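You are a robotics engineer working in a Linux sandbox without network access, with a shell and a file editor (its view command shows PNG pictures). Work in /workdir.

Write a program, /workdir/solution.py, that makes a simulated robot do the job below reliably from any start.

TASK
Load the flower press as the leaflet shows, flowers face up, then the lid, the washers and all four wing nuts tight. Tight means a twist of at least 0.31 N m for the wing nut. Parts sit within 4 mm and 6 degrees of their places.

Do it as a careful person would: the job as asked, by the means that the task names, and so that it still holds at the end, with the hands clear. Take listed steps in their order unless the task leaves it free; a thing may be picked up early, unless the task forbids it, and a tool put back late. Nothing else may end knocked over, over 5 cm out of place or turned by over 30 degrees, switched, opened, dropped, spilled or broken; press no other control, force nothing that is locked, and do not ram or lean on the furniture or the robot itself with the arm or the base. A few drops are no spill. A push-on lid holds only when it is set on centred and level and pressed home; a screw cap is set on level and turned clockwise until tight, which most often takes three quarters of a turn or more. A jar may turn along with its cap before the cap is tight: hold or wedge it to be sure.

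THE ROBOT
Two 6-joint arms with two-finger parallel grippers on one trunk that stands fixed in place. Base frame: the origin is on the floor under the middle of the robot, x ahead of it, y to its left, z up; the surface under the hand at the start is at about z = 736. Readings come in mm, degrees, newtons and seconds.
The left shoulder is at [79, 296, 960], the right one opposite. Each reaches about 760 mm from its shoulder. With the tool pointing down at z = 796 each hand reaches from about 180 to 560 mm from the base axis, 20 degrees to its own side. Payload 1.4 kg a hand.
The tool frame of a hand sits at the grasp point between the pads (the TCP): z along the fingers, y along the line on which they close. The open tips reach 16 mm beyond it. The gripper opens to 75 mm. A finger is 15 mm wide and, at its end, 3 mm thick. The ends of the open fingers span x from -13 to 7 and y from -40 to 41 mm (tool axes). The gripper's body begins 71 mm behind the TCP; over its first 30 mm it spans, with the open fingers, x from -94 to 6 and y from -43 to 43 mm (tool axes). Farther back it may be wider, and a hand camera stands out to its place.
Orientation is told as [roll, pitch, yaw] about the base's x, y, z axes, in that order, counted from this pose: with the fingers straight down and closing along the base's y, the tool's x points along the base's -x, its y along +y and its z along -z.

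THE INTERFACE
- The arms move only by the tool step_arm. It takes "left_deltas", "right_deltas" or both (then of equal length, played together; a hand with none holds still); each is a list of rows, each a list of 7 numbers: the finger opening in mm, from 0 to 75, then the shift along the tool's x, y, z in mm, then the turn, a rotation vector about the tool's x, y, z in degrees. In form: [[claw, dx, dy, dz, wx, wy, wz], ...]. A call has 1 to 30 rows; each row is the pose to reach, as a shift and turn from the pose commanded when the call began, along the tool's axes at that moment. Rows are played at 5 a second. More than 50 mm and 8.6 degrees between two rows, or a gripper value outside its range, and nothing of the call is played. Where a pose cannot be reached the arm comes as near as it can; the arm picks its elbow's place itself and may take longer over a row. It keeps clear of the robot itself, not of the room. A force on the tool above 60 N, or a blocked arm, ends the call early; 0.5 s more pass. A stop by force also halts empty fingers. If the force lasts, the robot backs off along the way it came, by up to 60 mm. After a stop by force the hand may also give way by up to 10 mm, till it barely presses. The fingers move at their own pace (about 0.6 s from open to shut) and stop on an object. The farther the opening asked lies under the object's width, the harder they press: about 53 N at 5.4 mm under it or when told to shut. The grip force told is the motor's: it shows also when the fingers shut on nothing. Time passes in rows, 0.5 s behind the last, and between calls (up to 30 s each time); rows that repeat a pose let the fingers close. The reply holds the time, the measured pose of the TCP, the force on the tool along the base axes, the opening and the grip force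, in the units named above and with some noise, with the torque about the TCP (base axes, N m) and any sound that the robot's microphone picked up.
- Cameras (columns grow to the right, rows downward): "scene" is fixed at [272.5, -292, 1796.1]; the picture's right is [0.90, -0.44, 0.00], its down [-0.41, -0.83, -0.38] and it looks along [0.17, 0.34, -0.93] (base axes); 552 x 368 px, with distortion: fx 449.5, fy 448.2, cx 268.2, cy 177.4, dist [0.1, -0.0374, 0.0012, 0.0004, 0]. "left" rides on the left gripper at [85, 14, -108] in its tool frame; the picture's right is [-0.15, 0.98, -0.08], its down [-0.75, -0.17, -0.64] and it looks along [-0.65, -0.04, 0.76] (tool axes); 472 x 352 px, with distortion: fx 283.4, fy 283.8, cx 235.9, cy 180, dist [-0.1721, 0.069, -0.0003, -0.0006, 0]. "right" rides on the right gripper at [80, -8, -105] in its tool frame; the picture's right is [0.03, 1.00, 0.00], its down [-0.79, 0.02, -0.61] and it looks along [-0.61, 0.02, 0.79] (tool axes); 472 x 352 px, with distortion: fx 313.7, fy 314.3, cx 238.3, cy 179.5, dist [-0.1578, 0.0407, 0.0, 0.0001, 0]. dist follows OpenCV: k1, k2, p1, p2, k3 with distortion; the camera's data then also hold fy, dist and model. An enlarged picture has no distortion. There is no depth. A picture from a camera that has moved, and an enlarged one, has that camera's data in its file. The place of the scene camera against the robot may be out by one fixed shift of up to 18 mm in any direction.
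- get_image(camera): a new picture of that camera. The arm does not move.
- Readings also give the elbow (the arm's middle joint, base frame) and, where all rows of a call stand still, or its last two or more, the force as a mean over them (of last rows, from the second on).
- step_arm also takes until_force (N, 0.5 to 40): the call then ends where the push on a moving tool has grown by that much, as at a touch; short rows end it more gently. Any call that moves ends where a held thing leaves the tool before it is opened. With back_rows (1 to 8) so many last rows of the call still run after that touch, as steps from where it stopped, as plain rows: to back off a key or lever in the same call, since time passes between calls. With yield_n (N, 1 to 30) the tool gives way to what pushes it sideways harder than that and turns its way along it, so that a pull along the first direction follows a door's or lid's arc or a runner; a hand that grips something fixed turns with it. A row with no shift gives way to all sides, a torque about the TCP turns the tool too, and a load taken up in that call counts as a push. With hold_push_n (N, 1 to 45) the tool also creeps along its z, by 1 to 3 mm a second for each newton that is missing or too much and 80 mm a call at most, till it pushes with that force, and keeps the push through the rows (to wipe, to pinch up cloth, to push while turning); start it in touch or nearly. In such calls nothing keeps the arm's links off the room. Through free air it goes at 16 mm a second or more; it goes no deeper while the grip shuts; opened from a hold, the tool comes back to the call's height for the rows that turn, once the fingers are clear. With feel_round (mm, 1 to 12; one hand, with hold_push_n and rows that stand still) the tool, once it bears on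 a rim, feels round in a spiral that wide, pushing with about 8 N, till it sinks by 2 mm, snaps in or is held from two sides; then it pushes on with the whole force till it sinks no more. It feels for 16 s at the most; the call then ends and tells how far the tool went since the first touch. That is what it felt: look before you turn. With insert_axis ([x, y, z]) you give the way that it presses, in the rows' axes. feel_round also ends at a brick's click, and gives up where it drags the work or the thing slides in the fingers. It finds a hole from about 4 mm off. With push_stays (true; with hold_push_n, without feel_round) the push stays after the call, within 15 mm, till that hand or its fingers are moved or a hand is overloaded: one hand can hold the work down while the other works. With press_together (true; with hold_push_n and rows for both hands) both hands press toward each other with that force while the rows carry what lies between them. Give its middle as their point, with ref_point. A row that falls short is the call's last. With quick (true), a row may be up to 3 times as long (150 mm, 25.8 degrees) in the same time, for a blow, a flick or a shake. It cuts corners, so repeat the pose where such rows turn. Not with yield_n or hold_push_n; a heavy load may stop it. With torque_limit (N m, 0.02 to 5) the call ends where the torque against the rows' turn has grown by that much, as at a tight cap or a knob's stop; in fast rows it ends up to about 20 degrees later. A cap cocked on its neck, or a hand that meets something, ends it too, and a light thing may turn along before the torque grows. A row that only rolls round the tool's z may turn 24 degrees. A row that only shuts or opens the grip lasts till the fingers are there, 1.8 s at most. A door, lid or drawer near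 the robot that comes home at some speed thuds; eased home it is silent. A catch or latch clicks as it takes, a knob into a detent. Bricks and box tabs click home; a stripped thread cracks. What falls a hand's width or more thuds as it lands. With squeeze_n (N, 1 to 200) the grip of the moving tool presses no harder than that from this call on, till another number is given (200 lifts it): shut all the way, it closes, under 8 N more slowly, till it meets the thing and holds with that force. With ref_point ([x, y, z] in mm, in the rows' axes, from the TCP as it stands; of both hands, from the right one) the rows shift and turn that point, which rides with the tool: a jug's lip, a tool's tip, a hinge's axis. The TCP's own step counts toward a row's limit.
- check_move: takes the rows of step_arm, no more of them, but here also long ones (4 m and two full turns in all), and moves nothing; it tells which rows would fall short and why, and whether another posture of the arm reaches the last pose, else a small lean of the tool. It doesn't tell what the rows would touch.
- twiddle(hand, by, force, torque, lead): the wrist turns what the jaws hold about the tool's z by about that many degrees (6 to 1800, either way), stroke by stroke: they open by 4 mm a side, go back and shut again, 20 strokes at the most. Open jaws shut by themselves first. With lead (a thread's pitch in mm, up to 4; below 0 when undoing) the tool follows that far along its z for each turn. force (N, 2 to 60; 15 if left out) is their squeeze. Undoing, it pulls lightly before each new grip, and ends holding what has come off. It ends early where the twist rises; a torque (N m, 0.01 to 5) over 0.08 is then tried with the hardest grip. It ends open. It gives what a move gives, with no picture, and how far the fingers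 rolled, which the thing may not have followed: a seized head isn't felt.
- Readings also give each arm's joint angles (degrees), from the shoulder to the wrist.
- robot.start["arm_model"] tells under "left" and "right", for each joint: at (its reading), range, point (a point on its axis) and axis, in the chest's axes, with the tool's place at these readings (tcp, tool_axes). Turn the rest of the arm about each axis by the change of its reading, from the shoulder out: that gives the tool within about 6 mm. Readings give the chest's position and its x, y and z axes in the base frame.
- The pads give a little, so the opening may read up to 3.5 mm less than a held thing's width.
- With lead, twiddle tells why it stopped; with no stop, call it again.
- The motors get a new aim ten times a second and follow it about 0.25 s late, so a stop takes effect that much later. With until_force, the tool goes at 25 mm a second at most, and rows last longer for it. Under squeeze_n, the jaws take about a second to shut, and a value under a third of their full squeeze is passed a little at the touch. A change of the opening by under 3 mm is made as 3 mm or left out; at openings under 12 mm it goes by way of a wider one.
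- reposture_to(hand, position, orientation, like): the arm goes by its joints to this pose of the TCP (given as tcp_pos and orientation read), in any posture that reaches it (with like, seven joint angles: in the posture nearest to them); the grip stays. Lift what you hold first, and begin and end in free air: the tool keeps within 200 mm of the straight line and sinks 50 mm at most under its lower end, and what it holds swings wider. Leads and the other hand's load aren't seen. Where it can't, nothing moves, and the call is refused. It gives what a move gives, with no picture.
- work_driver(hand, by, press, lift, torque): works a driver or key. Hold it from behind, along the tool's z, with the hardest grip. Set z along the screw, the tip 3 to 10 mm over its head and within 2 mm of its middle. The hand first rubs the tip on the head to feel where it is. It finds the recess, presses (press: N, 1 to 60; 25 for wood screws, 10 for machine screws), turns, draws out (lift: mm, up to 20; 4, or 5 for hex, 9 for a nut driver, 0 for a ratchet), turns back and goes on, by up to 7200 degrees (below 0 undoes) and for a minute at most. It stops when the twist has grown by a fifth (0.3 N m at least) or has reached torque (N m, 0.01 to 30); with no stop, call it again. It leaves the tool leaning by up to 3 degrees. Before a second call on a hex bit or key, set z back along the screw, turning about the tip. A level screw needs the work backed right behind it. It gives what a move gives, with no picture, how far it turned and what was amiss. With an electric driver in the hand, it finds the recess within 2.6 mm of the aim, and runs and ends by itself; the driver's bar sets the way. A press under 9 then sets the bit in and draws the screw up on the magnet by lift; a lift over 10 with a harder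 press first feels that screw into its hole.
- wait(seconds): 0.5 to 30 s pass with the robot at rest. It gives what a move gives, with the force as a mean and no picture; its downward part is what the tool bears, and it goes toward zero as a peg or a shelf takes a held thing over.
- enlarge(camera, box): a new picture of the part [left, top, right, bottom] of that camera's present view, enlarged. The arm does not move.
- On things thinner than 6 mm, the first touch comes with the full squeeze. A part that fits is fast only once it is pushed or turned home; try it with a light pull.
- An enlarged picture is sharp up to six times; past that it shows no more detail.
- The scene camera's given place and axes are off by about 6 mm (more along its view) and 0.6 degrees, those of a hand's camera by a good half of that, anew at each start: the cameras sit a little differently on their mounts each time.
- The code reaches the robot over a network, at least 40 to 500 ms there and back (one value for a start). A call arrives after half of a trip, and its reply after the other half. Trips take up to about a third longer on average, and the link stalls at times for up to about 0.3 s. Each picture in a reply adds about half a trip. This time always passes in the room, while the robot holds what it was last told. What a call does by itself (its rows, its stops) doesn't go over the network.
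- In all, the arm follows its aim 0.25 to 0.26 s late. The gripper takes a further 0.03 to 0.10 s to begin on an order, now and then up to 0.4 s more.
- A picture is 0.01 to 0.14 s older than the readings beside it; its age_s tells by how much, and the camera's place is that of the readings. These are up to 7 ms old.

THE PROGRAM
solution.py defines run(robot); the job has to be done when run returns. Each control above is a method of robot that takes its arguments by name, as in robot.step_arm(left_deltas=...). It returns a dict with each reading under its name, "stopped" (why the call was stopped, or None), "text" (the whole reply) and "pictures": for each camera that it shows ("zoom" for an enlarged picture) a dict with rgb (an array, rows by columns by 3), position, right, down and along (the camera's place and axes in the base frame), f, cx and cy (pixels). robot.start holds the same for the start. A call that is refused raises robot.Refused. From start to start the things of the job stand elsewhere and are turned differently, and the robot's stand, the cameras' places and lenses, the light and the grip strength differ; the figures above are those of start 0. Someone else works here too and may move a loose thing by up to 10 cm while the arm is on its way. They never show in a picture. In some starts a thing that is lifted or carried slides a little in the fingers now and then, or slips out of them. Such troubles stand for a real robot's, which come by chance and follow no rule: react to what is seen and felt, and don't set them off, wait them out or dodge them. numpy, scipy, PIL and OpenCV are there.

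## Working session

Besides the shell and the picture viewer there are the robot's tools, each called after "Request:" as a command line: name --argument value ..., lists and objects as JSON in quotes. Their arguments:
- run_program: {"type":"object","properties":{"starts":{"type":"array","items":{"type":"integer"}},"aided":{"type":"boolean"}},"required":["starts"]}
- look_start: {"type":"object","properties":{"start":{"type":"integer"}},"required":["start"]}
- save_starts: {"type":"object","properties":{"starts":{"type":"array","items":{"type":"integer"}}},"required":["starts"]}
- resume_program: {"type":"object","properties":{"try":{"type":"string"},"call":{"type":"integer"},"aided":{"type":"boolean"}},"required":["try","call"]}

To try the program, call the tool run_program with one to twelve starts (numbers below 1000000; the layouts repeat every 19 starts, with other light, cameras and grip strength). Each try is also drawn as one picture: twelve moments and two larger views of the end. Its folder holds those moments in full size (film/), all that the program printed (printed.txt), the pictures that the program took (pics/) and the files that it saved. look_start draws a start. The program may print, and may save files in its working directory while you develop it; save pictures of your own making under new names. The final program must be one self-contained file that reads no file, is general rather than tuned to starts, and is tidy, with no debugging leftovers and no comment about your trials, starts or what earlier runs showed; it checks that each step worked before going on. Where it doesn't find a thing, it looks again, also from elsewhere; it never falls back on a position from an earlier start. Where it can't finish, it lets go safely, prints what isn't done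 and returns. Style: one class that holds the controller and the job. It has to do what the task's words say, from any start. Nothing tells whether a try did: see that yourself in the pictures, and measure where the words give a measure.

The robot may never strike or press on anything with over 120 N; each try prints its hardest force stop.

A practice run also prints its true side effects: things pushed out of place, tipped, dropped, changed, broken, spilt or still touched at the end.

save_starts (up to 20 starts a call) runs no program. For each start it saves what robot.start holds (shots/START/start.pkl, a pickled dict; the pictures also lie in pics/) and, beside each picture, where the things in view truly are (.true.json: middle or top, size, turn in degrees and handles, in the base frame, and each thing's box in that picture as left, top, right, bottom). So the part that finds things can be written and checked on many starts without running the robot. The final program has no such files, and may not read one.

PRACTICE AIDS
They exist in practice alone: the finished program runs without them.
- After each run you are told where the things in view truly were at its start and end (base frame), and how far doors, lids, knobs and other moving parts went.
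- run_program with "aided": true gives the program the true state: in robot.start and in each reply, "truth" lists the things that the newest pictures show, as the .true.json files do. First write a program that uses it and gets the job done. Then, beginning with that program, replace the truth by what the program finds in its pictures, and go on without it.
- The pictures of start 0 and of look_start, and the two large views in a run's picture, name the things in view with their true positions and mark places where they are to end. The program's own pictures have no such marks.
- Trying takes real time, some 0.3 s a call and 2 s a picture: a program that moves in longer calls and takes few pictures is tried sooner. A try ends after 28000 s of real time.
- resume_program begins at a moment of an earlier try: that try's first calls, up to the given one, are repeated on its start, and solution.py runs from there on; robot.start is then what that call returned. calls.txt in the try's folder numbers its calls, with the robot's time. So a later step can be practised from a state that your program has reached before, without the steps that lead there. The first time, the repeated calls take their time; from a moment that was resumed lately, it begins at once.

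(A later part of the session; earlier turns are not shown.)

```bash
cd /workdir && wc -l src/*.py && ls runs | tail -12
```

```text
  126 src/00_head.py
  129 src/10_arm.py
  172 src/20_motion.py
   82 src/30_camera.py
  119 src/35_shapes.py
  210 src/40_calibrate.py
  146 src/50_fit.py
   46 src/52_leaflet.py
  197 src/55_find.py
  213 src/60_hands.py
  115 src/70_arrange.py
  161 src/80_load.py
   37 src/85_screw.py
   22 src/90_job.py
 1775 total
016_start0
017_start0
018_start0
018_start2
018_start6
018_start8
019_start0
020_start0
021_start0
022_start0
023_start0
024_start0
```

```bash
cd /workdir && cat src/00_head.py src/10_arm.py src/20_motion.py
```

```text
"""Loads a flower press as its leaflet shows and tightens the four wing nuts.

Lengths are in mm and angles in degrees. A pose is a 4 x 4 matrix.
"""
from functools import cache
from itertools import permutations, product
from types import SimpleNamespace as Record

import cv2
import numpy as np
from scipy import ndimage, sparse
from scipy.spatial import ConvexHull
from scipy.spatial.transform import Rotation

UP = np.array([0.0, 0.0, 1.0])
DOWN = np.diag([-1.0, 1.0, -1.0])
JOINTS = [0, 1, 3, 4, 5, 6]


def rot(vector):
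    """Rotation matrix of a rotation vector."""
    return cv2.Rodrigues(np.radians(np.asarray(vector, float)))[0]


def rotvec(matrix):
    """Rotation vector of a rotation matrix."""
    return np.degrees(Rotation.from_matrix(matrix[:3, :3]).as_rotvec())


def spin(angle):
    """Rotation about the vertical."""
    return rot([0, 0, angle])


def pose(rotation=None, place=(0, 0, 0)):
    result = np.eye(4)
    if rotation is not None:
        result[:3, :3] = rotation[:3, :3]
    result[:3, 3] = place
    return result


def inverse(frame):
    return pose(frame[:3, :3].T, -frame[:3, :3].T @ frame[:3, 3])


def apply(frame, points):
    return np.asarray(points, float) @ frame[:3, :3].T + frame[:3, 3]


def shifted(frame, shift):
    return pose(frame, frame[:3, 3] + shift)


def nudged(frame, change):
    """The pose after a shift and a turn about its own origin, both in the outer axes."""
    return pose(rot(change[3:6]) @ frame[:3, :3], frame[:3, 3] + change[:3])


def gap(goal, frame):
    """The change that nudges a pose to the goal."""
    return np.r_[goal[:3, 3] - frame[:3, 3], rotvec(goal[:3, :3] @ frame[:3, :3].T)]


def bearing(vector):
    return float(np.degrees(np.arctan2(vector[1], vector[0])))


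def lean(frame):
    """Angle between a pose's z and the vertical."""
    return float(np.degrees(np.arccos(np.clip(frame[2, 2], -1, 1))))


def wrap(angle, period=360):
    return (angle + period / 2) % period - period / 2


def norm(vectors):
    return np.linalg.norm(vectors, axis=-1)


def unit(vectors):
    return vectors / (norm(vectors)[..., None] + 1e-12)


def blur(image, sigma):
    return cv2.GaussianBlur(image, (0, 0), sigma)


def disc(radius):
    return cv2.getStructuringElement(cv2.MORPH_ELLIPSE, (2 * int(radius) + 1,) * 2)


def solid(points):
    """A convex part: its corners and the planes that bound it."""
    points = np.array(list(points), float)
    return Record(points=points, planes=np.unique(ConvexHull(points).equations.round(5), axis=0))


def block(length, width, low, high, x=0.0, y=0.0):
    return solid(product((x - length / 2, x + length / 2), (y - width / 2, y + width / 2), (low, high)))


def post(x, y, *profile):
    """An upright round part from pairs of radius and height."""
    angles = np.radians(np.arange(0, 360, 15))
    return solid((x + r * np.cos(a), y + r * np.sin(a), z) for r, z in profile for a in angles)


class FlowerPress:
    """The controller and the job."""

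    def __init__(self, robot):
        self.robot = robot
        self.now = robot.start
        self.lenses = robot.start["pictures"]
        self.left = self.make_arm("left", 1)
        self.right = self.make_arm("right", -1)
        self.arms = (self.left, self.right)
        self.table = 742.0
        self.table_tone = {}
        self.scale = 0.975
        self.things = []
        self.fitted = []
        self.press = None
        self.scene_pose = self.camera_pose(self.lenses["scene"])
    # ------------------------------------------------------------------ arm model

    PLAY = np.array([0.17, 0.06, 0.02, 0.04, 0.07, 0.06])
    STIFFNESS = np.array([1.4, 1.4, 1.4, 0.17, 0.17, 0.1])
    BULGES = [(-44, 0, -250), (7, 64, -66), (7, -64, -66), (-94, 55, -80), (-94, -55, -80), (0, 0, 0)]
    TRUNK_FRONT, FOLDED = 167.0, 157.0

    def make_arm(self, name, side):
        """Closed-form geometry from the arm's model, and the state that is kept of it."""
        model = self.now["arm_model"][name]
        chest = np.array(self.now["chest position"]).round()
        points = np.array(model["point"])[JOINTS] + chest
        axes = np.array(model["axis"])[JOINTS]
        tool = pose(rot(rotvec(np.array(model["tool_axes"]).T)), model["tcp"] + chest)
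        wrist = points[5] + axes[5] * ((points[4] - points[5]) @ axes[5])
        shoulder = np.r_[points[0, :2], points[1, 2]]
        arm = Record(
            name=name, side=side, shoulder=shoulder, range=np.array(model["range"])[JOINTS],
            links=norm(np.diff([shoulder, *points[1:4], wrist], axis=0)),
            crank=tool[:3, :3].T @ (tool[:3, 3] - wrist), zero=np.zeros(6),
            sign=np.sign([axes[0, 2], 1, 1, 1, axes[4] @ np.cross(tool[:3, 2], axes[3]),
                          -axes[5] @ tool[:3, 2]]),
            offset=np.zeros(6), foot=np.eye(4), play=np.zeros(6), kick=np.full((6, 2), 2.0),
            claw=float(self.now[name + "_opening"]), load=0.0, held=None, parked=False)
        arm.zero = np.array(model["at"])[JOINTS] - self.joints_for(arm, tool)[0]
        arm.q = self.read_joints(arm)
        arm.aim = self.chain(arm, arm.q)[0]
        arm.told_mount = inverse(arm.aim) @ self.camera_pose(self.lenses[name])
        arm.mount = arm.told_mount
        return arm

    @staticmethod
    def chain(arm, q):
        """Tool pose, joint axes and a point on each axis."""
        angle = (q - arm.zero) * arm.sign
        facing = spin(angle[0])
        points = [arm.shoulder, arm.shoulder + facing[:, 0] * arm.links[0]]
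        for k in (1, 2, 3):
            link = facing @ rot([0, angle[1:k + 1].sum() - 180, 0])
            points.append(points[-1] - link[:, 2] * arm.links[k])
        hand = link @ rot([angle[4], 0, 0]) @ spin(angle[5]) @ DOWN
        axes = np.array([UP, facing[:, 1], facing[:, 1], facing[:, 1], link[:, 0], -hand[:, 2]])
        return (pose(hand, points[-1] + hand @ arm.crank), axes * arm.sign[:, None],
                np.array(points + points[-1:]))

    @staticmethod
    def joints_for(arm, tool):
        """Joint angles for a tool pose, and how far they are from the arm's limits."""
        wrist = tool[:3, 3] - tool[:3, :3] @ arm.crank - arm.shoulder
        hand = spin(-bearing(wrist)) @ tool[:3, :3] @ DOWN
        pitch = np.arctan2(hand[0, 2], hand[2, 2])
        stub, upper, fore, last = arm.links
        out = norm(wrist[:2]) - stub + last * np.sin(pitch)
        high = wrist[2] + last * np.cos(pitch)
        stretch = (out ** 2 + high ** 2 - upper ** 2 - fore ** 2) / (2 * upper * fore)
        elbow = np.arccos(np.clip(stretch, -1, 1))
        lean = np.arctan2(out, high) - np.arctan2(fore * np.sin(elbow), upper + fore * np.cos(elbow))
        angles = np.degrees([lean, elbow, pitch + np.pi - lean - elbow,
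                             -np.arcsin(np.clip(hand[1, 2], -1, 1)), np.arctan2(hand[1, 0], hand[1, 1])])
        q = np.r_[bearing(wrist), angles] * arm.sign + arm.zero
        return q, min(*(q - arm.range[:, 0]), *(arm.range[:, 1] - q), (1 - stretch) * 100)

    @staticmethod
    def jacobian(axes, points, place):
        """Shift of a place and turn, per degree about each axis."""
        return np.vstack([np.radians(np.cross(axes, place - points)).T, axes.T])

    def joint_loads(self, arm, q):
        """Torque of the arm's own weight about each joint, in N m."""
        tool, axes, points = self.chain(arm, q)
        places = np.vstack([(points[:4] + points[1:5]) / 2, points[5], apply(tool, [-35, 0, -95])])
        weights = np.array([0, 1.4, 1.0, 0.45, 0.4, 0.6])[:, None] * 9.81e-3
        beyond = np.triu(np.ones((6, 6)))
        lever = beyond @ (weights * places) - (beyond @ weights) * points
        return lever[:, 0] * axes[:, 1] - lever[:, 1] * axes[:, 0]

    def sag(self, arm, q):
        """How far each link hangs beyond its motor."""
        load = self.joint_loads(arm, q)
        return load * [0, 0.012, 0, 0.5, 0.4, 0] + np.tanh(20 * load) * [0, 0, 0, 0.11, 0.08, 0]

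    def friction(self, arm, q):
        """Half-width and middle of the band of aims within which each joint stays put."""
        load = self.joint_loads(arm, q)
        width = [0.4, 0.5, 0.65, 0.6, 0.6, 0.63] + np.abs(load) * [0, 0.085, 0, 0.3, 0.8, 0]
        middle = -load * [0, 0.012, 0.05, 0, 0, 0] + self.effort(arm, q, UP * arm.load)
        return width, middle

    def effort(self, arm, q, force, torque=(0, 0, 0)):
        """The lead of the joints' aims with which the tool exerts this force and torque."""
        tool, axes, points = self.chain(arm, q)
        return (np.cross(axes, tool[:3, 3] - points) @ force / 1000 + axes @ torque) / self.STIFFNESS

    def read_pose(self, arm):
        turn = Rotation.from_euler("xyz", self.now[arm.name + "_orientation"], degrees=True)
        return pose(turn.as_matrix() @ DOWN, self.now[arm.name + "_tcp_pos"])

    def read_joints(self, arm):
        """Motor angles from the joint readings and the read tool pose together."""
        q = np.array(self.now[arm.name + "_joint angles"])[JOINTS]
        tool, axes, points = self.chain(arm, q)
        trust = np.repeat([10.0, 15.0], 3)
        slope = self.jacobian(axes, points, tool[:3, 3]) * trust[:, None]
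        error = gap(self.read_pose(arm), tool) * trust
        return q + np.linalg.solve(slope.T @ slope + 625 * np.eye(6), slope.T @ error)

    def link_angles(self, arm):
        return arm.q + arm.play + self.sag(arm, arm.q)

    def hand(self, arm):
        """Where the tool truly is, by the calibrated model."""
        return arm.foot @ self.chain(arm, self.link_angles(arm) + arm.offset)[0]

    def solve(self, arm, tool):
        """Motor angles that truly bring the tool to a pose, and their room to the limits."""
        q, room = self.joints_for(arm, inverse(arm.foot) @ tool)
        q = q - arm.offset - self.sag(arm, q)
        bulges = apply(tool, self.BULGES)
        before_trunk = np.where(bulges[:, 2] < 1000, bulges[:, 0] - self.TRUNK_FRONT, np.inf).min() / 3
        return q, min(room + 2, before_trunk, self.FOLDED - q[2], *(q - arm.range[:, 0]), *(arm.range[:, 1] - q))

    def opening(self, arm):
        return self.now[arm.name + "_opening"]

    @staticmethod
    def aimed(place, yaw=0.0, pitch=0.0, roll=0.0, point=(0, 0, 0)):
        """Tool pose with its given point at a place; pitch leans the fingers away from the camera."""
        turn = spin(yaw) @ rot([0, -pitch, 0]) @ rot([roll, 0, 0]) @ DOWN
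        return pose(turn, np.asarray(place, float) - turn @ point)
    # ------------------------------------------------------------------ motion

    def call(self, control, **arguments):
        """Uses one of the robot's controls and takes in its readings."""
        reply = getattr(self.robot, control)(**arguments)
        if "left_tcp_pos" in reply:
            self.now = reply
            for arm in self.arms:
                self.follow(arm, self.read_joints(arm))
        return reply

    def follow(self, arm, q):
        """Tracks on which side of its gear play each link lies."""
        arm.play = np.clip(arm.play - (q - arm.q), -self.PLAY, self.PLAY)
        arm.q = q

    def send(self, arm, aims, claws=None, **options):
        """Plays joint aims as rows of step_arm; tells whether all were played."""
        claws = np.clip(np.atleast_1d(arm.claw if claws is None else claws), 0, 75)
        rows = [(arm.claw, arm.aim)]
        for claw, q in zip(np.pad(claws, (0, len(aims)), "edge"), aims):
            last = rows[-1][1]
            step = gap(self.chain(arm, np.clip(q, *(arm.range + [0.3, -0.3]).T))[0], last)
            count = int(max(norm(step[:3]) / 140, norm(step[3:]) / 24)) + 1
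            rows += [(float(claw), nudged(last, step * k / count)) for k in range(1, count + 1)]
            if norm(step[:3]) > 49 or norm(step[3:]) > 8.4:
                options["quick"] = True
        for first in range(1, len(rows), 30):
            batch = rows[first:first + 30]
            deltas = [[claw, *gap(inverse(arm.aim) @ tool, np.eye(4)).tolist()] for claw, tool in batch]
            reply = self.call("step_arm", **{arm.name + "_deltas": deltas}, **options)
            arm.claw, arm.aim = batch[-1]
            if reply["stopped"] or " short" in reply["text"]:
                self.anchor(arm)
                return False
        return True

    def track(self, arm, path, claw=None, dwell=2, **options):
        """Follows a path of motor angles, with each aim leading by that joint's friction."""
        path = np.vstack([arm.q, path])
        pace = np.diff(path, axis=0)
        way = np.clip(pace / 0.08, -1, 1)
        way = np.vstack([way[:1] * 0.9, np.clip(way[:-1] + way[1:], -1, 1), way[-1:]])
        bands = [self.friction(arm, q) for q in path]
        aims = [q + middle + width * sense for q, (width, middle), sense in zip(path, bands, way)]
        aims += aims[-1:] * dwell + [path[-1] + bands[-1][1]]
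        play = arm.play
        if not self.send(arm, aims, claw, **options):
            return False
        gone = np.cumsum(np.abs(pace) + 1e-6, axis=0)
        driven = path[1:] + (arm.q - path[-1]) * gone / gone[-1]
        arm.q, arm.play = path[0], play
        for q in driven:
            self.follow(arm, q)
        return True

    def line(self, arm, start, goal, step):
        """Link angles along a straight move, by at most so many mm a row."""
        change = gap(goal, start)
        count = int(max(norm(change[:3]) / step, norm(change[3:]) / min(step / 2.5, 20)) + 0.999)
        return [self.solve(arm, nudged(start, change * k / count))[0] for k in range(1, count + 1)]

    @staticmethod
    def arc(start, goal, pace=1.0):
        """Motor angles along a move that is straight in the joints and eases in and out."""
        count = int(np.ceil(max(*np.abs(goal - start) / [5, 5, 6, 8, 8, 13] / pace, 1)))
        share = np.arange(1, count + 1) / count
        return list(start + np.outer(share - 0.07 * np.sin(2 * np.pi * share), goal - start))

    def drive(self, arm, path, claw=None, **options):
        """Takes the links along a path, with the motors ahead by their gears' play."""
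        lead, motors = -arm.play, []
        for before, q in zip([arm.q + arm.play] + path, path):
            lead = np.clip(lead + 4 * (q - before), -self.PLAY, self.PLAY)
            motors.append(q + lead)
        return self.track(arm, motors or [arm.q], claw, **options)

    def move(self, arm, *goals, claw=None, step=20.0, **options):
        """Straight moves through the goals."""
        legs = zip([self.hand(arm), *goals], goals)
        return self.drive(arm, [q for leg in legs for q in self.line(arm, *leg, step)], claw, **options)

    def swing(self, arm, goal, claw=None):
        return self.drive(arm, self.arc(arm.q, self.solve(arm, goal)[0]), claw)

    def raised(self, arm, tool):
        """The pose lifted clear of all things and kept within reach; what is held is carried low."""
        points = apply(tool, self.hand_points(self.opening(arm), arm.held))
        floor = np.full(len(points), self.table + (35 if arm.held else 100))
        for other in self.others(arm.held):
            top = apply(other.frame, self.corners(other))[:, 2].max()
            floor = np.maximum(floor, top + 14 - np.maximum(self.outside(other, points) - 40, 0))
        tool = shifted(tool, UP * max(0.0, (floor - points[:, 2]).max()))
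        while self.solve(arm, tool)[0][2] < 12:
            tool = shifted(tool, 5 * unit((arm.shoulder - tool[:3, 3]) * [1, 1, 0]))
        return tool

    def travel(self, arm, goal, claw=None):
        """Brings a hand to a pose once the other has made room."""
        if not self.other(arm).parked:
            self.park(self.other(arm))
        return self.cross(arm, goal, claw)

    def cross(self, arm, goal, claw=None):
        """Goes up, across everything on the table and down to a pose."""
        arm.parked = False
        start, end = self.raised(arm, self.hand(arm)), self.raised(arm, goal)
        path = self.line(arm, self.hand(arm), start, 15)
        claws = None if claw is None else [arm.claw] * len(path) + [claw]
        for q in self.arc(self.solve(arm, start)[0], self.solve(arm, end)[0], 0.6 if arm.held else 1.0):
            tool = arm.foot @ self.chain(arm, q + self.sag(arm, q) + arm.offset)[0]
            path.append(self.solve(arm, self.raised(arm, tool))[0])
        return self.drive(arm, path + self.line(arm, end, goal, 15), claws)

    def park(self, arm):
        place = [230, arm.side * 330, self.table] if arm.held else [250, arm.side * 430, 960]
        goal = self.aimed(place)
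        if arm.held:
            goal = self.raised(arm, pose(spin(-bearing(-self.hand(arm)[:, 0])) @ self.hand(arm)[:3, :3], place))
        arm.parked = self.cross(arm, goal)

    def other(self, arm):
        return self.right if arm is self.left else self.left

    def anchor(self, arm):
        """Commands the pose in which the hand is, so that its aim is known again."""
        arm.aim = self.read_pose(arm)
        self.call("reposture_to", hand=arm.name, like=self.now[arm.name + "_joint angles"],
                  position=self.now[arm.name + "_tcp_pos"], orientation=self.now[arm.name + "_orientation"])

    def settle(self, arm, goal, point=(0, 0, 0), within=(0.4, 0.4, 0.6), angle=(1.0, 1.0, 0.6), tries=10):
        """Inches a point of the tool to its goal by short kicks that just overcome stiction."""
        offset = pose(None, point)
        scale = np.r_[np.broadcast_to(within, 3), np.broadcast_to(angle, 3)]
        for attempt in range(tries + 1):
            error = gap(goal @ offset, self.hand(arm) @ offset) / scale
            if np.abs(error).max() < 1 or attempt == tries:
                return np.abs(error).max() < 1
            tool, axes, points = self.chain(arm, arm.q)
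            slope = self.jacobian(axes, points, apply(tool, point)) / scale[:, None]
            wanted = self.fewest_joints(slope, error)
            sense = np.sign(wanted)
            wanted = wanted + np.abs(sense) * arm.play + sense * self.PLAY
            if np.abs(wanted).max() > 1.2:
                self.track(arm, [arm.q + wanted])
                continue
            width, middle = self.friction(arm, arm.q)
            which = (np.arange(6), (sense > 0).astype(int))
            before, rest = arm.q, arm.q + middle + wanted / 2
            kick = sense * (width * arm.kick[which] + 1.5 * np.abs(wanted))
            self.send(arm, [before + middle, before + middle + kick, rest])
            went = (arm.q - before) * sense
            short = np.abs(wanted) - went
            change = np.where(went < 0.05, np.maximum(short, 0.15), short) * np.abs(sense)
            arm.kick[which] = np.clip(arm.kick[which] + 0.9 * change / width, 1.0, 3.6)

    @staticmethod
    def fewest_joints(slope, error):
        """A joint step that removes most of an error while it stirs few and light joints."""
        cost = 0.03 + (0.07 * norm(slope.T)) ** 2
        best = (np.inf, None)
        for used in list(product((0, 1), repeat=6))[1:]:
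            part = slope * used
            step = np.linalg.solve(part.T @ part + 0.2 * np.eye(6), part.T @ error)
            best = min(best, (norm(part @ step - error) ** 2 + cost @ used, step), key=lambda pair: pair[0])
        return best[1]

    def grip(self, arm, claw, rows=4, **options):
        """Moves the fingers alone."""
        rest = arm.q + self.friction(arm, arm.q)[1]
        self.send(arm, [rest] * rows, claw, **options)
        return self.opening(arm)
```

```bash
cd /workdir && cat src/30_camera.py src/35_shapes.py src/50_fit.py
```

```text
    # ------------------------------------------------------------------ pictures

    @staticmethod
    def camera_pose(picture):
        axes = np.array([picture["right"], picture["down"], picture["along"]]).T
        return pose(rot(rotvec(axes)), picture["position"])

    def look(self, arm=None, points=None):
        """An undistorted picture from a hand or the scene camera, enlarged to frame the points."""
        name = arm.name if arm else "scene"
        lens = self.lenses[name]
        tool = self.hand(arm) if arm else None
        frame = tool @ arm.mount if arm else self.scene_pose
        size = np.array(lens["rgb"].shape[1::-1])
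        low, high = np.zeros(2), size
        if points is not None:
            seen = apply(inverse(frame), points)
            flat = np.clip(seen[:, :2] / np.maximum(seen[:, 2:], 10), -1.1, 1.1)
            square = (flat ** 2).sum(1, keepdims=True)
            pixels = flat * (1 + lens["dist"][0] * square + lens["dist"][1] * square ** 2) * lens["f"]
            pixels = np.clip(pixels + [lens["cx"], lens["cy"]], 0, size)
            span = size * np.clip((np.ptp(pixels, axis=0) / size).max(), 1 / 6, 1)
            low = np.clip((pixels.min(0) + pixels.max(0) - span) / 2, 0, size - span)
            high = low + span
        box = [int(round(edge)) for edge in (*low, *high)]
        picture = self.call("enlarge", camera=name, box=box)["pictures"]["zoom"]
        return Record(rgb=np.asarray(picture["rgb"]), f=picture["f"], frame=frame, tool=tool, name=name,
                      centre=np.array([picture["cx"], picture["cy"]]),
                      angles=self.link_angles(arm) if arm else None, opening=self.opening(arm) if arm else None)

    @staticmethod
    def around(place, radius):
        """Points that span a ball."""
        return np.asarray(place, float) + radius * np.vstack([np.eye(3), -np.eye(3)])

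    @staticmethod
    def project(view, points):
        seen = (np.asarray(points, float) - view.frame[:3, 3]) @ view.frame[:3, :3]
        return seen[..., :2] / np.maximum(seen[..., 2:], 1.0) * view.f + view.centre

    @staticmethod
    def rays(view, pixels):
        flat = (np.asarray(pixels, float) - view.centre) / view.f
        return flat @ view.frame[:3, :2].T + view.frame[:3, 2]

    def lift(self, view, pixels, height):
        """The points at a height that these pixels show."""
        rays = self.rays(view, pixels)
        return view.frame[:3, 3] + rays * (height - view.frame[2, 3]) / rays[..., 2:]

    @staticmethod
    def rectify(view, plane, shape, pitch, image=None):
        """The picture as it lies on a plane: rows along the plane's x, columns along its y."""
        seen = inverse(view.frame) @ plane
        lens = np.array([[view.f, 0, view.centre[0]], [0, view.f, view.centre[1]], [0, 0, 1]])
        warp = lens @ np.c_[seen[:3, 1] * pitch, seen[:3, 0] * pitch, seen[:3, 3]]
        flat = cv2.warpPerspective(view.rgb if image is None else image, warp, tuple(shape[::-1]),
                                   flags=cv2.INTER_LINEAR | cv2.WARP_INVERSE_MAP)
        rows, columns = np.ogrid[:shape[0], :shape[1]]
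        flat[warp[2, 0] * columns + warp[2, 1] * rows + warp[2, 2] <= 0] = 0
        return flat

    def tone(self, view):
        """Redness and blueness against the bare table, and the logarithm of the brightness."""
        if not hasattr(view, "tone"):
            red, green, blue = np.log(view.rgb.astype(np.float32) + 10).transpose(2, 0, 1)
            view.tone = np.dstack([red - green, blue - green, (red + green + blue) / 3])
        return view.tone - self.table_tone.get(view.name, 0)

    def peer(self, arm, place, distance, yaw=None, slant=0):
        """Puts a hand's camera so far from a place, as steeply above it as the arm allows."""
        spot = apply(arm.mount, distance * unit(np.array([0, -0.25, 1])))
        hinge = unit(np.cross(place - arm.shoulder, UP))
        choices = []
        for tilt, turn in product(range(slant, 75, 6), range(-180, 180, 15)):
            tool = pose(rot(hinge * tilt), place) @ self.aimed([0, 0, 0], turn, -24, point=spot)
            q, room = self.solve(arm, tool)
            points = apply(tool, self.hand_points(75))
            if room > 4 and points[:, 2].min() > self.table + 100 and np.abs(points[:, 1]).max() < 600:
                wrong_way = 0 if yaw is None else abs(wrap(turn - yaw, 180))
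                choices.append((tilt + wrong_way + 0.04 * np.abs(q - arm.q).sum() - 0.3 * min(room, 20), tool))
        return bool(choices) and self.travel(arm, min(choices, key=lambda choice: choice[0])[1], claw=75)
    # ------------------------------------------------------------------ shapes

    # The kit at a scale of one; each origin is in the middle of the underside.
    STUDS = np.array([[1, 1], [-1, -1], [1, -1], [-1, 1]]) * [52.1, 29.05]
    BOARD, CARD, LID, WASHER, STUD_TOP, DOWEL_TOP = 19.25, 4.0, 8.75, 3.0, 74.0, 46.2
    THREAD = [(3, 50.5), (3, 72.3), (2, STUD_TOP)]
    WING = [(5.5, 2), (12, 4), (16, 10), (15.6, 17), (10.5, 18), (5.5, 8.3)]
    TRAY_FLOOR, TRAY_TOP = 3.5, 13.5

    def make_thing(self, kind, frame, face=None):
        if kind == "base":
            parts = [solid([(0, 0, 0), *block(159.1, 95.4, 2, self.BOARD).points]),
                     block(159.1, 95.4, self.BOARD, self.BOARD + 0.02)]
            parts += [post(x, y, *profile) for x, y in self.STUDS
                      for profile in ([(2.66, self.BOARD), (2.66, 50.5)], self.THREAD)]
            parts += [post(x, 0, (3.75, self.BOARD), (3.75, 45.2), (3, self.DOWEL_TOP)) for x in (-65.3, 65.3)]
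        elif kind == "stud":
            parts = [post(0, 0, *self.THREAD), post(0, 0, (2, self.STUD_TOP), (2, self.STUD_TOP + 0.02))]
        elif kind == "card":
            parts = [block(120, 50, 0, self.CARD), block(120, 50, self.CARD, self.CARD + 0.02)]
        elif kind == "lid":
            parts = [block(160, 96, 0, self.LID), block(160, 96, self.LID, self.LID + 0.02),
                     post(0, 0, (11, self.LID), (11, 26.5)), post(0, 0, (11, 26.5), (12.9, 28.5), (12.9, 32.6), (12.4, 33.4))]
            parts += [post(x, y, (3.55, self.LID + 0.02), (3.55, self.LID + 0.04)) for x, y in self.STUDS]
        elif kind == "washer":
            parts = [post(0, 0, (8.5, 0), (9.1, 0.5), (9.1, 2.2), (8.5, self.WASHER))]
            parts += [post(0, 0, (r, self.WASHER), (r, self.WASHER + 0.02)) for r in (4, 8.5)]
        else:
            parts = [post(0, 0, (7.4, 0), (6.1, 9)), post(0, 0, (3.85, 9), (3.85, 9.02))]
            parts += [solid((side * r, y, z) for r, z in self.WING for y in (-1.5, 1.5)) for side in (-1, 1)]
        return Record(kind=kind, face=face, parts=parts, frame=frame, scale=self.scale, tilts=(0,), tried=[])

    def make_tray(self, frame, length, width):
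        parts = [block(length, width, 0, self.TRAY_FLOOR)]
        for side in (-1, 1):
            parts.append(block(5, width, 0, self.TRAY_TOP, x=side * (length / 2 - 2.5)))
            parts.append(block(length, 5, 0, self.TRAY_TOP, y=side * (width / 2 - 2.5)))
        if frame[1, 3] < 50:
            parts.append(block(8, 0.76 * width, 0, self.TRAY_TOP, x=-14))
        return Record(kind="tray", face=None, parts=parts, frame=frame, scale=1.0, tried=[])

    def hand_at(self, tool, claw):
        return Record(parts=self.hand_parts(round(claw)), frame=tool, scale=1.0)

    @staticmethod
    @cache
    def hand_parts(claw):
        """The fingers and the gripper's body, in the tool's axes."""
        levels = [(13.8, -5, 3), (-10, -29, 5.5), (-66, -86, 27)]
        fingers = [solid((x, side * (claw / 2 + y), z) for z, back, thick in pair for x in (back, 7.3) for y in (0, thick))
                   for side in (-1, 1) for pair in zip(levels, levels[1:])]
        return fingers + [block(100, 100, -101, -64, x=-44)]

    @staticmethod
    @cache
    def hand_edges(claw):
        z = np.r_[16, 16, 16, 16, 16:-45:-3]
        back = np.r_[3, -1, -5, -9, np.interp(z[4:], [-45, -30, 16], [-70, -50, -12])]
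        thick = np.interp(z, [-66, -10, 14], [27, 5.5, 3])
        side = [np.c_[x + 0 * z, claw / 2 + out * thick, z] for x in (7.3, back) for out in (0, 1)]
        body = [(x, y, z) for x, z in ((-100, -68), (6, -66), (72, -88), (105, -110)) for y in (0, 14, 28, 43)]
        side = np.vstack(side + body + [(6, claw / 2 + 27, -66), (-86, claw / 2 + 27, -66)])
        return np.vstack([side, side * [1, -1, 1]])

    def hand_points(self, claw, held=None):
        """Points on the outside of the hand and of what it holds, in the tool's axes."""
        points = self.hand_edges(round(claw))
        return np.vstack([points, apply(held.grip, self.corners(held))]) if held else points

    @staticmethod
    def corners(thing):
        return np.vstack([part.points for part in thing.parts]) * thing.scale

    @staticmethod
    def hides(thing, eye, points, margin):
        """Which points the thing, grown by a margin, hides from the eye."""
        local = apply(inverse(thing.frame), np.vstack([eye, points])) / thing.scale
        hidden = np.zeros(len(points), bool)
        for part in thing.parts:
            outside = local @ part.planes[:, :3].T + part.planes[:, 3] - margin
            fall = outside[0] - outside[1:] + 1e-9
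            enters = np.where(fall > 0, outside[0] / fall, 0).max(1)
            leaves = np.where(fall < 0, outside[0] / fall, 1).min(1)
            hidden |= np.maximum(enters, 0) < np.minimum(leaves, 1)
        return hidden

    def in_sight(self, view, points):
        """Which points lie in the picture and clear of the hand."""
        pixels = self.project(view, points)
        seen = ((pixels > 3) & (pixels < np.array(view.rgb.shape[1::-1]) - 4)).all(1)
        if view.tool is not None:
            seen &= ~self.hides(self.hand_at(view.tool, view.opening), view.frame[:3, 3], points, 1.0)
        return seen

    @staticmethod
    def outside(thing, places):
        """How far places lie outside a thing's footprint; below zero within."""
        half = np.abs(np.vstack([part.points for part in thing.parts])[:, :2]).max(0) * thing.scale
        local = (np.asarray(places, float)[..., :2] - thing.frame[:2, 3]) @ spin(bearing(thing.frame[:, 0]))[:2, :2]
        beyond = np.abs(local) - half
        return norm(np.maximum(beyond, 0)) + np.minimum(beyond.max(-1), 0)

    def middle(self, thing):
        corners = self.corners(thing)
        return apply(thing.frame, (corners.min(0) + corners.max(0)) / 2)

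    @staticmethod
    def distance(thing, points):
        """About how near the nearest of the points comes to a thing; below zero within."""
        local = apply(inverse(thing.frame), points) / thing.scale
        return min((local @ part.planes[:, :3].T + part.planes[:, 3]).max(1).min() for part in thing.parts)

    def others(self, thing):
        """All known things but this one; what is fitted to the press goes where the press goes."""
        for part in self.fitted:
            if part is not thing:
                part.frame = self.press.frame @ part.seat
        fitted = [part for part in self.fitted if part.kind != "lid"]
        return [other for other in self.things + fitted if other is not thing]
    # ------------------------------------------------------------------ fitting shapes to pictures

    @staticmethod
    def sample(image, pixels):
        """The image's values at these pixels."""
        pixels = np.asarray(pixels, float)
        return np.stack([ndimage.map_coordinates(layer, [pixels[..., 1], pixels[..., 0]], order=1, mode="nearest")
                         for layer in np.atleast_3d(image).transpose(2, 0, 1)], -1)

    def outline(self, thing, view, alone=False):
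        """Points on the visible outlines of a thing's parts, and their outward normals in the picture."""
        points, normals = [], []
        for part in thing.parts:
            corners = apply(thing.frame, part.points * thing.scale)
            pixels = self.project(view, corners)
            ring = cv2.convexHull(pixels.astype(np.float32), returnPoints=False).ravel()
            ring = np.r_[ring, ring[0]]
            sides = np.diff(pixels[ring], axis=0)
            along = np.r_[0, np.cumsum(norm(sides))]
            count = int(np.clip(along[-1] / 5, 14, 500))
            marks = (np.arange(count) + 0.5) * along[-1] / count
            points.append(np.stack([np.interp(marks, along, axis) for axis in corners[ring].T], 1))
            normals.append(unit(sides[np.searchsorted(along, marks) - 1]) @ [[0, -1], [1, 0]])
        points, normals = np.vstack(points), np.vstack(normals)
        seen = self.in_sight(view, points) & ~self.hides(thing, view.frame[:3, 3], points, -0.05)
        for other in [] if alone else self.others(thing):
            if other.kind != "tray" and norm((other.frame - thing.frame)[:3, 3]) < 220:
                seen &= ~self.hides(other, view.frame[:3, 3], points, -0.7)
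        return points[seen], normals[seen]

    def edges_near(self, thing, view, reach):
        """For each outline point: how it moves with the thing, and the offsets and strengths of nearby edges."""
        points, normals = self.outline(thing, view)
        pixels = self.project(view, points)
        zoom = view.f / ((points - view.frame[:3, 3]) @ view.frame[:3, 2])
        step = max(0.6, reach * np.median(zoom) / 16) if len(zoom) else 1.0
        steps = np.arange(-19, 20) * step
        image = blur(view.rgb.astype(np.float32) + 10, max(0.8, 0.7 * step))
        lines = pixels[:, None] + normals[:, None] * steps[:, None]
        sideways = normals[:, None, ::-1] * [1, -1]
        colours = sum(self.sample(image, lines + sideways * aside) for aside in (-2, 0, 2)) / 3
        rise = (colours[:, 4:] - colours[:, :-4]) / ndimage.maximum_filter1d(colours, 11, axis=1)[:, 2:-2]
        change = norm(rise @ [[1.2, 0, 0.13], [-1.2, -1.2, 0.13], [0, 1.2, 0.13]])
        before, here, after = change[:, :-2], change[:, 1:-1], change[:, 2:]
        rest = np.clip((after - before) / (2 * np.abs(2 * here - before - after) + 1e-9), -0.5, 0.5)
        strength = here * ((here > before) & (here >= after))
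        flat = (pixels - view.centre) / view.f
        across = np.c_[normals, -(normals * flat).sum(1)] @ view.frame[:3, :3].T
        lever = points - thing.frame[:3, 3]
        slope = np.c_[across, np.radians(np.cross(lever, across)), (lever * across).sum(1), normals]
        return slope, (steps[3:-3] + rest * step) / zoom[:, None], strength, 1 / zoom

    def fit(self, thing, views, spread, reach=5.0, axes=np.eye(3)):
        """Moves a thing until its outline lies on edges of the pictures; returns the share that does.

        The spread tells how far it may be off: shift and turn in the given axes and, if given, scale.
        """
        spread = np.r_[spread, [0] * (7 - len(spread)), [0.5 * (len(views) > 1)] * 2 * len(views)] + 1e-5
        prior = np.diag(spread ** -2)
        prior[:6, :6] = np.kron(np.eye(2), axes[:3, :3]) @ prior[:6, :6] @ np.kron(np.eye(2), axes[:3, :3].T)
        frame, scale, change, support = thing.frame, thing.scale, np.zeros(len(spread)), 0.0
        for reach in (reach, reach / 2.5, min(reach / 5, 1.0)):
            slopes, offsets, strength, pixel = zip(*(self.edges_near(thing, view, reach) for view in views))
            own = sparse.block_diag([part[:, 7:] for part in slopes]).toarray()
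            slope = np.c_[np.vstack(slopes)[:, :7], own]
            offsets, strength, pixel = np.vstack(offsets), np.vstack(strength), np.concatenate(pixel)[:, None]
            if len(slope) < 12:
                return 0.0
            offsets = offsets + (slope[:, :7] @ change[:7])[:, None]
            clear = strength ** 2 / (strength ** 2 + 0.025 ** 2)
            merit = clear * (strength / (strength.max(1, keepdims=True) + 1e-9)) ** 0.7
            for width in reach * np.geomspace(0.5, 0.15, 10):
                width = np.maximum(width, np.maximum(0.8 * pixel, 0.2))
                miss = offsets - (slope @ change)[:, None]
                near = np.exp(-0.5 * (miss / width) ** 2)
                share = merit * near
                share /= share.sum(1, keepdims=True) + 0.15
                trust = min(1.0, 60 / len(slope)) / np.minimum(width[:, 0], 1.0) ** 2
                normal = slope.T * (share.sum(1) * trust) @ slope + prior
                change += np.linalg.solve(normal, slope.T @ ((share * miss).sum(1) * trust) - prior @ change)
            thing.frame, thing.scale = nudged(frame, change), scale * (1 + change[6])
            support = (clear * near ** 0.25).max(1).mean()
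            self.last = (slope, miss, share, near, clear)  # DEV
        return support

    def overhead(self, views, middle, half, pitch):
        """One picture of the level plane through a place, put together from the views."""
        corner = np.asarray(middle, float) - np.r_[np.broadcast_to(half, 2), 0]
        shape = (2 * np.broadcast_to(half, 2) / pitch).astype(int)
        tone, weight = np.zeros((*shape, 3), np.float32), np.zeros(shape, np.float32)
        for view in views:
            free = np.ones(view.rgb.shape[:2], np.uint8)
            for part in self.hand_at(view.tool, view.opening).parts if view.tool is not None else []:
                pixels = self.project(view, apply(view.tool, part.points))
                cv2.fillConvexPoly(free, cv2.convexHull(pixels.astype(np.int32)), 0)
            free = cv2.erode(free, disc(view.f / 100), borderValue=1) * np.pad(free[1:-1, 1:-1], 1)
            inside = np.minimum(cv2.distanceTransform(free, cv2.DIST_L2, 3), 60) / 60
            smooth = blur(self.tone(view), max(0.3, 0.4 * pitch * view.f / norm(view.frame[:3, 3] - middle)))
            share = self.rectify(view, pose(None, corner), shape, pitch, inside) ** 3
            tone += self.rectify(view, pose(None, corner), shape, pitch, smooth) * share[..., None]
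            weight += share
        eye = views[0].frame[:3, 3] if len(views) == 1 else middle + 5000 * UP
        return Record(rgb=tone, tone=tone / (weight[..., None] + 1e-20), known=weight > 1e-5, name=None, tool=None,
                      frame=pose(np.array([[0, 1, 0], [1, 0, 0], [0, 0, -1]]), eye),
                      f=(eye[2] - corner[2]) / pitch, centre=(eye - corner)[1::-1] / pitch)

    def scan(self, thing, views, stances, half, count=4):
        """Likely poses of a thing within a distance of its last, best first.

        Its outline is slid over the edges in the views, in each of the given poses.
        """
        extent = norm(self.corners(thing)).max()
        pitch = np.clip(max(extent / 40, np.max(half) / 500), 0.5, 2.0)
        level = apply(stances[0], thing.parts[1].points.mean(0))[2]
        top = self.overhead(views, np.r_[thing.frame[:2, 3], level], np.add(half, 1.5 * extent), pitch)
        image = blur(top.tone * np.float32([1, 1, 0.3]), 0.8)
        rise = cv2.Sobel(image, cv2.CV_32F, 1, 0) + 1j * cv2.Sobel(image, cv2.CV_32F, 0, 1)
        power = (np.abs(rise) ** 2).sum(2)
        field = (rise ** 2).sum(2) / (cv2.dilate(power, disc(2)) + 0.1 ** 2)
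        field *= ndimage.binary_erosion(top.known, iterations=3)
        size = int(1.5 * extent / pitch)
        last, found = thing.frame, []
        for thing.frame in stances:
            points, normals = self.outline(thing, top, alone=True)
            anchor = self.project(top, np.r_[thing.frame[:2, 3], level])
            cells = np.clip((self.project(top, points) - anchor).round().astype(int) + size, 0, 2 * size)
            kernel = np.zeros((2 * size + 1,) * 2, np.complex64)
            np.add.at(kernel, tuple(cells.T[::-1]), (normals @ [1, 1j]) ** 2 / len(points))
            score = cv2.filter2D(field.real, -1, kernel.real) + cv2.filter2D(field.imag, -1, kernel.imag)
            for row, column in np.argwhere((score == cv2.dilate(score, np.ones((9, 9)))) & (score > 0.12)):
                place = self.lift(top, [column, row], level)
                if (np.abs(place[:2] - last[:2, 3]) < half).all():
                    found.append((score[row, column], pose(thing.frame, np.r_[place[:2], thing.frame[2, 3]])))
        best = []
        for score, thing.frame in sorted(found, key=lambda pair: -pair[0]):
            if len(best) < count and not self.clashes(thing):
                if all(self.apart(thing, thing.frame, other) > 0.2 * extent for _, other in best):
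                    best.append((score, thing.frame))
        thing.frame = last
        return best

    def apart(self, thing, first, second):
        """How far a thing's ends are from each other in two poses, a half turn not counted."""
        reach = np.abs(self.corners(thing)).max(0) * [thing.kind != "washer", 0, 1]
        ends = np.array([reach, [0, 0, 0], reach * [-1, 1, 1]])
        return min(norm(apply(first, ends) - apply(second, order)).max() for order in (ends, ends[::-1]))
```

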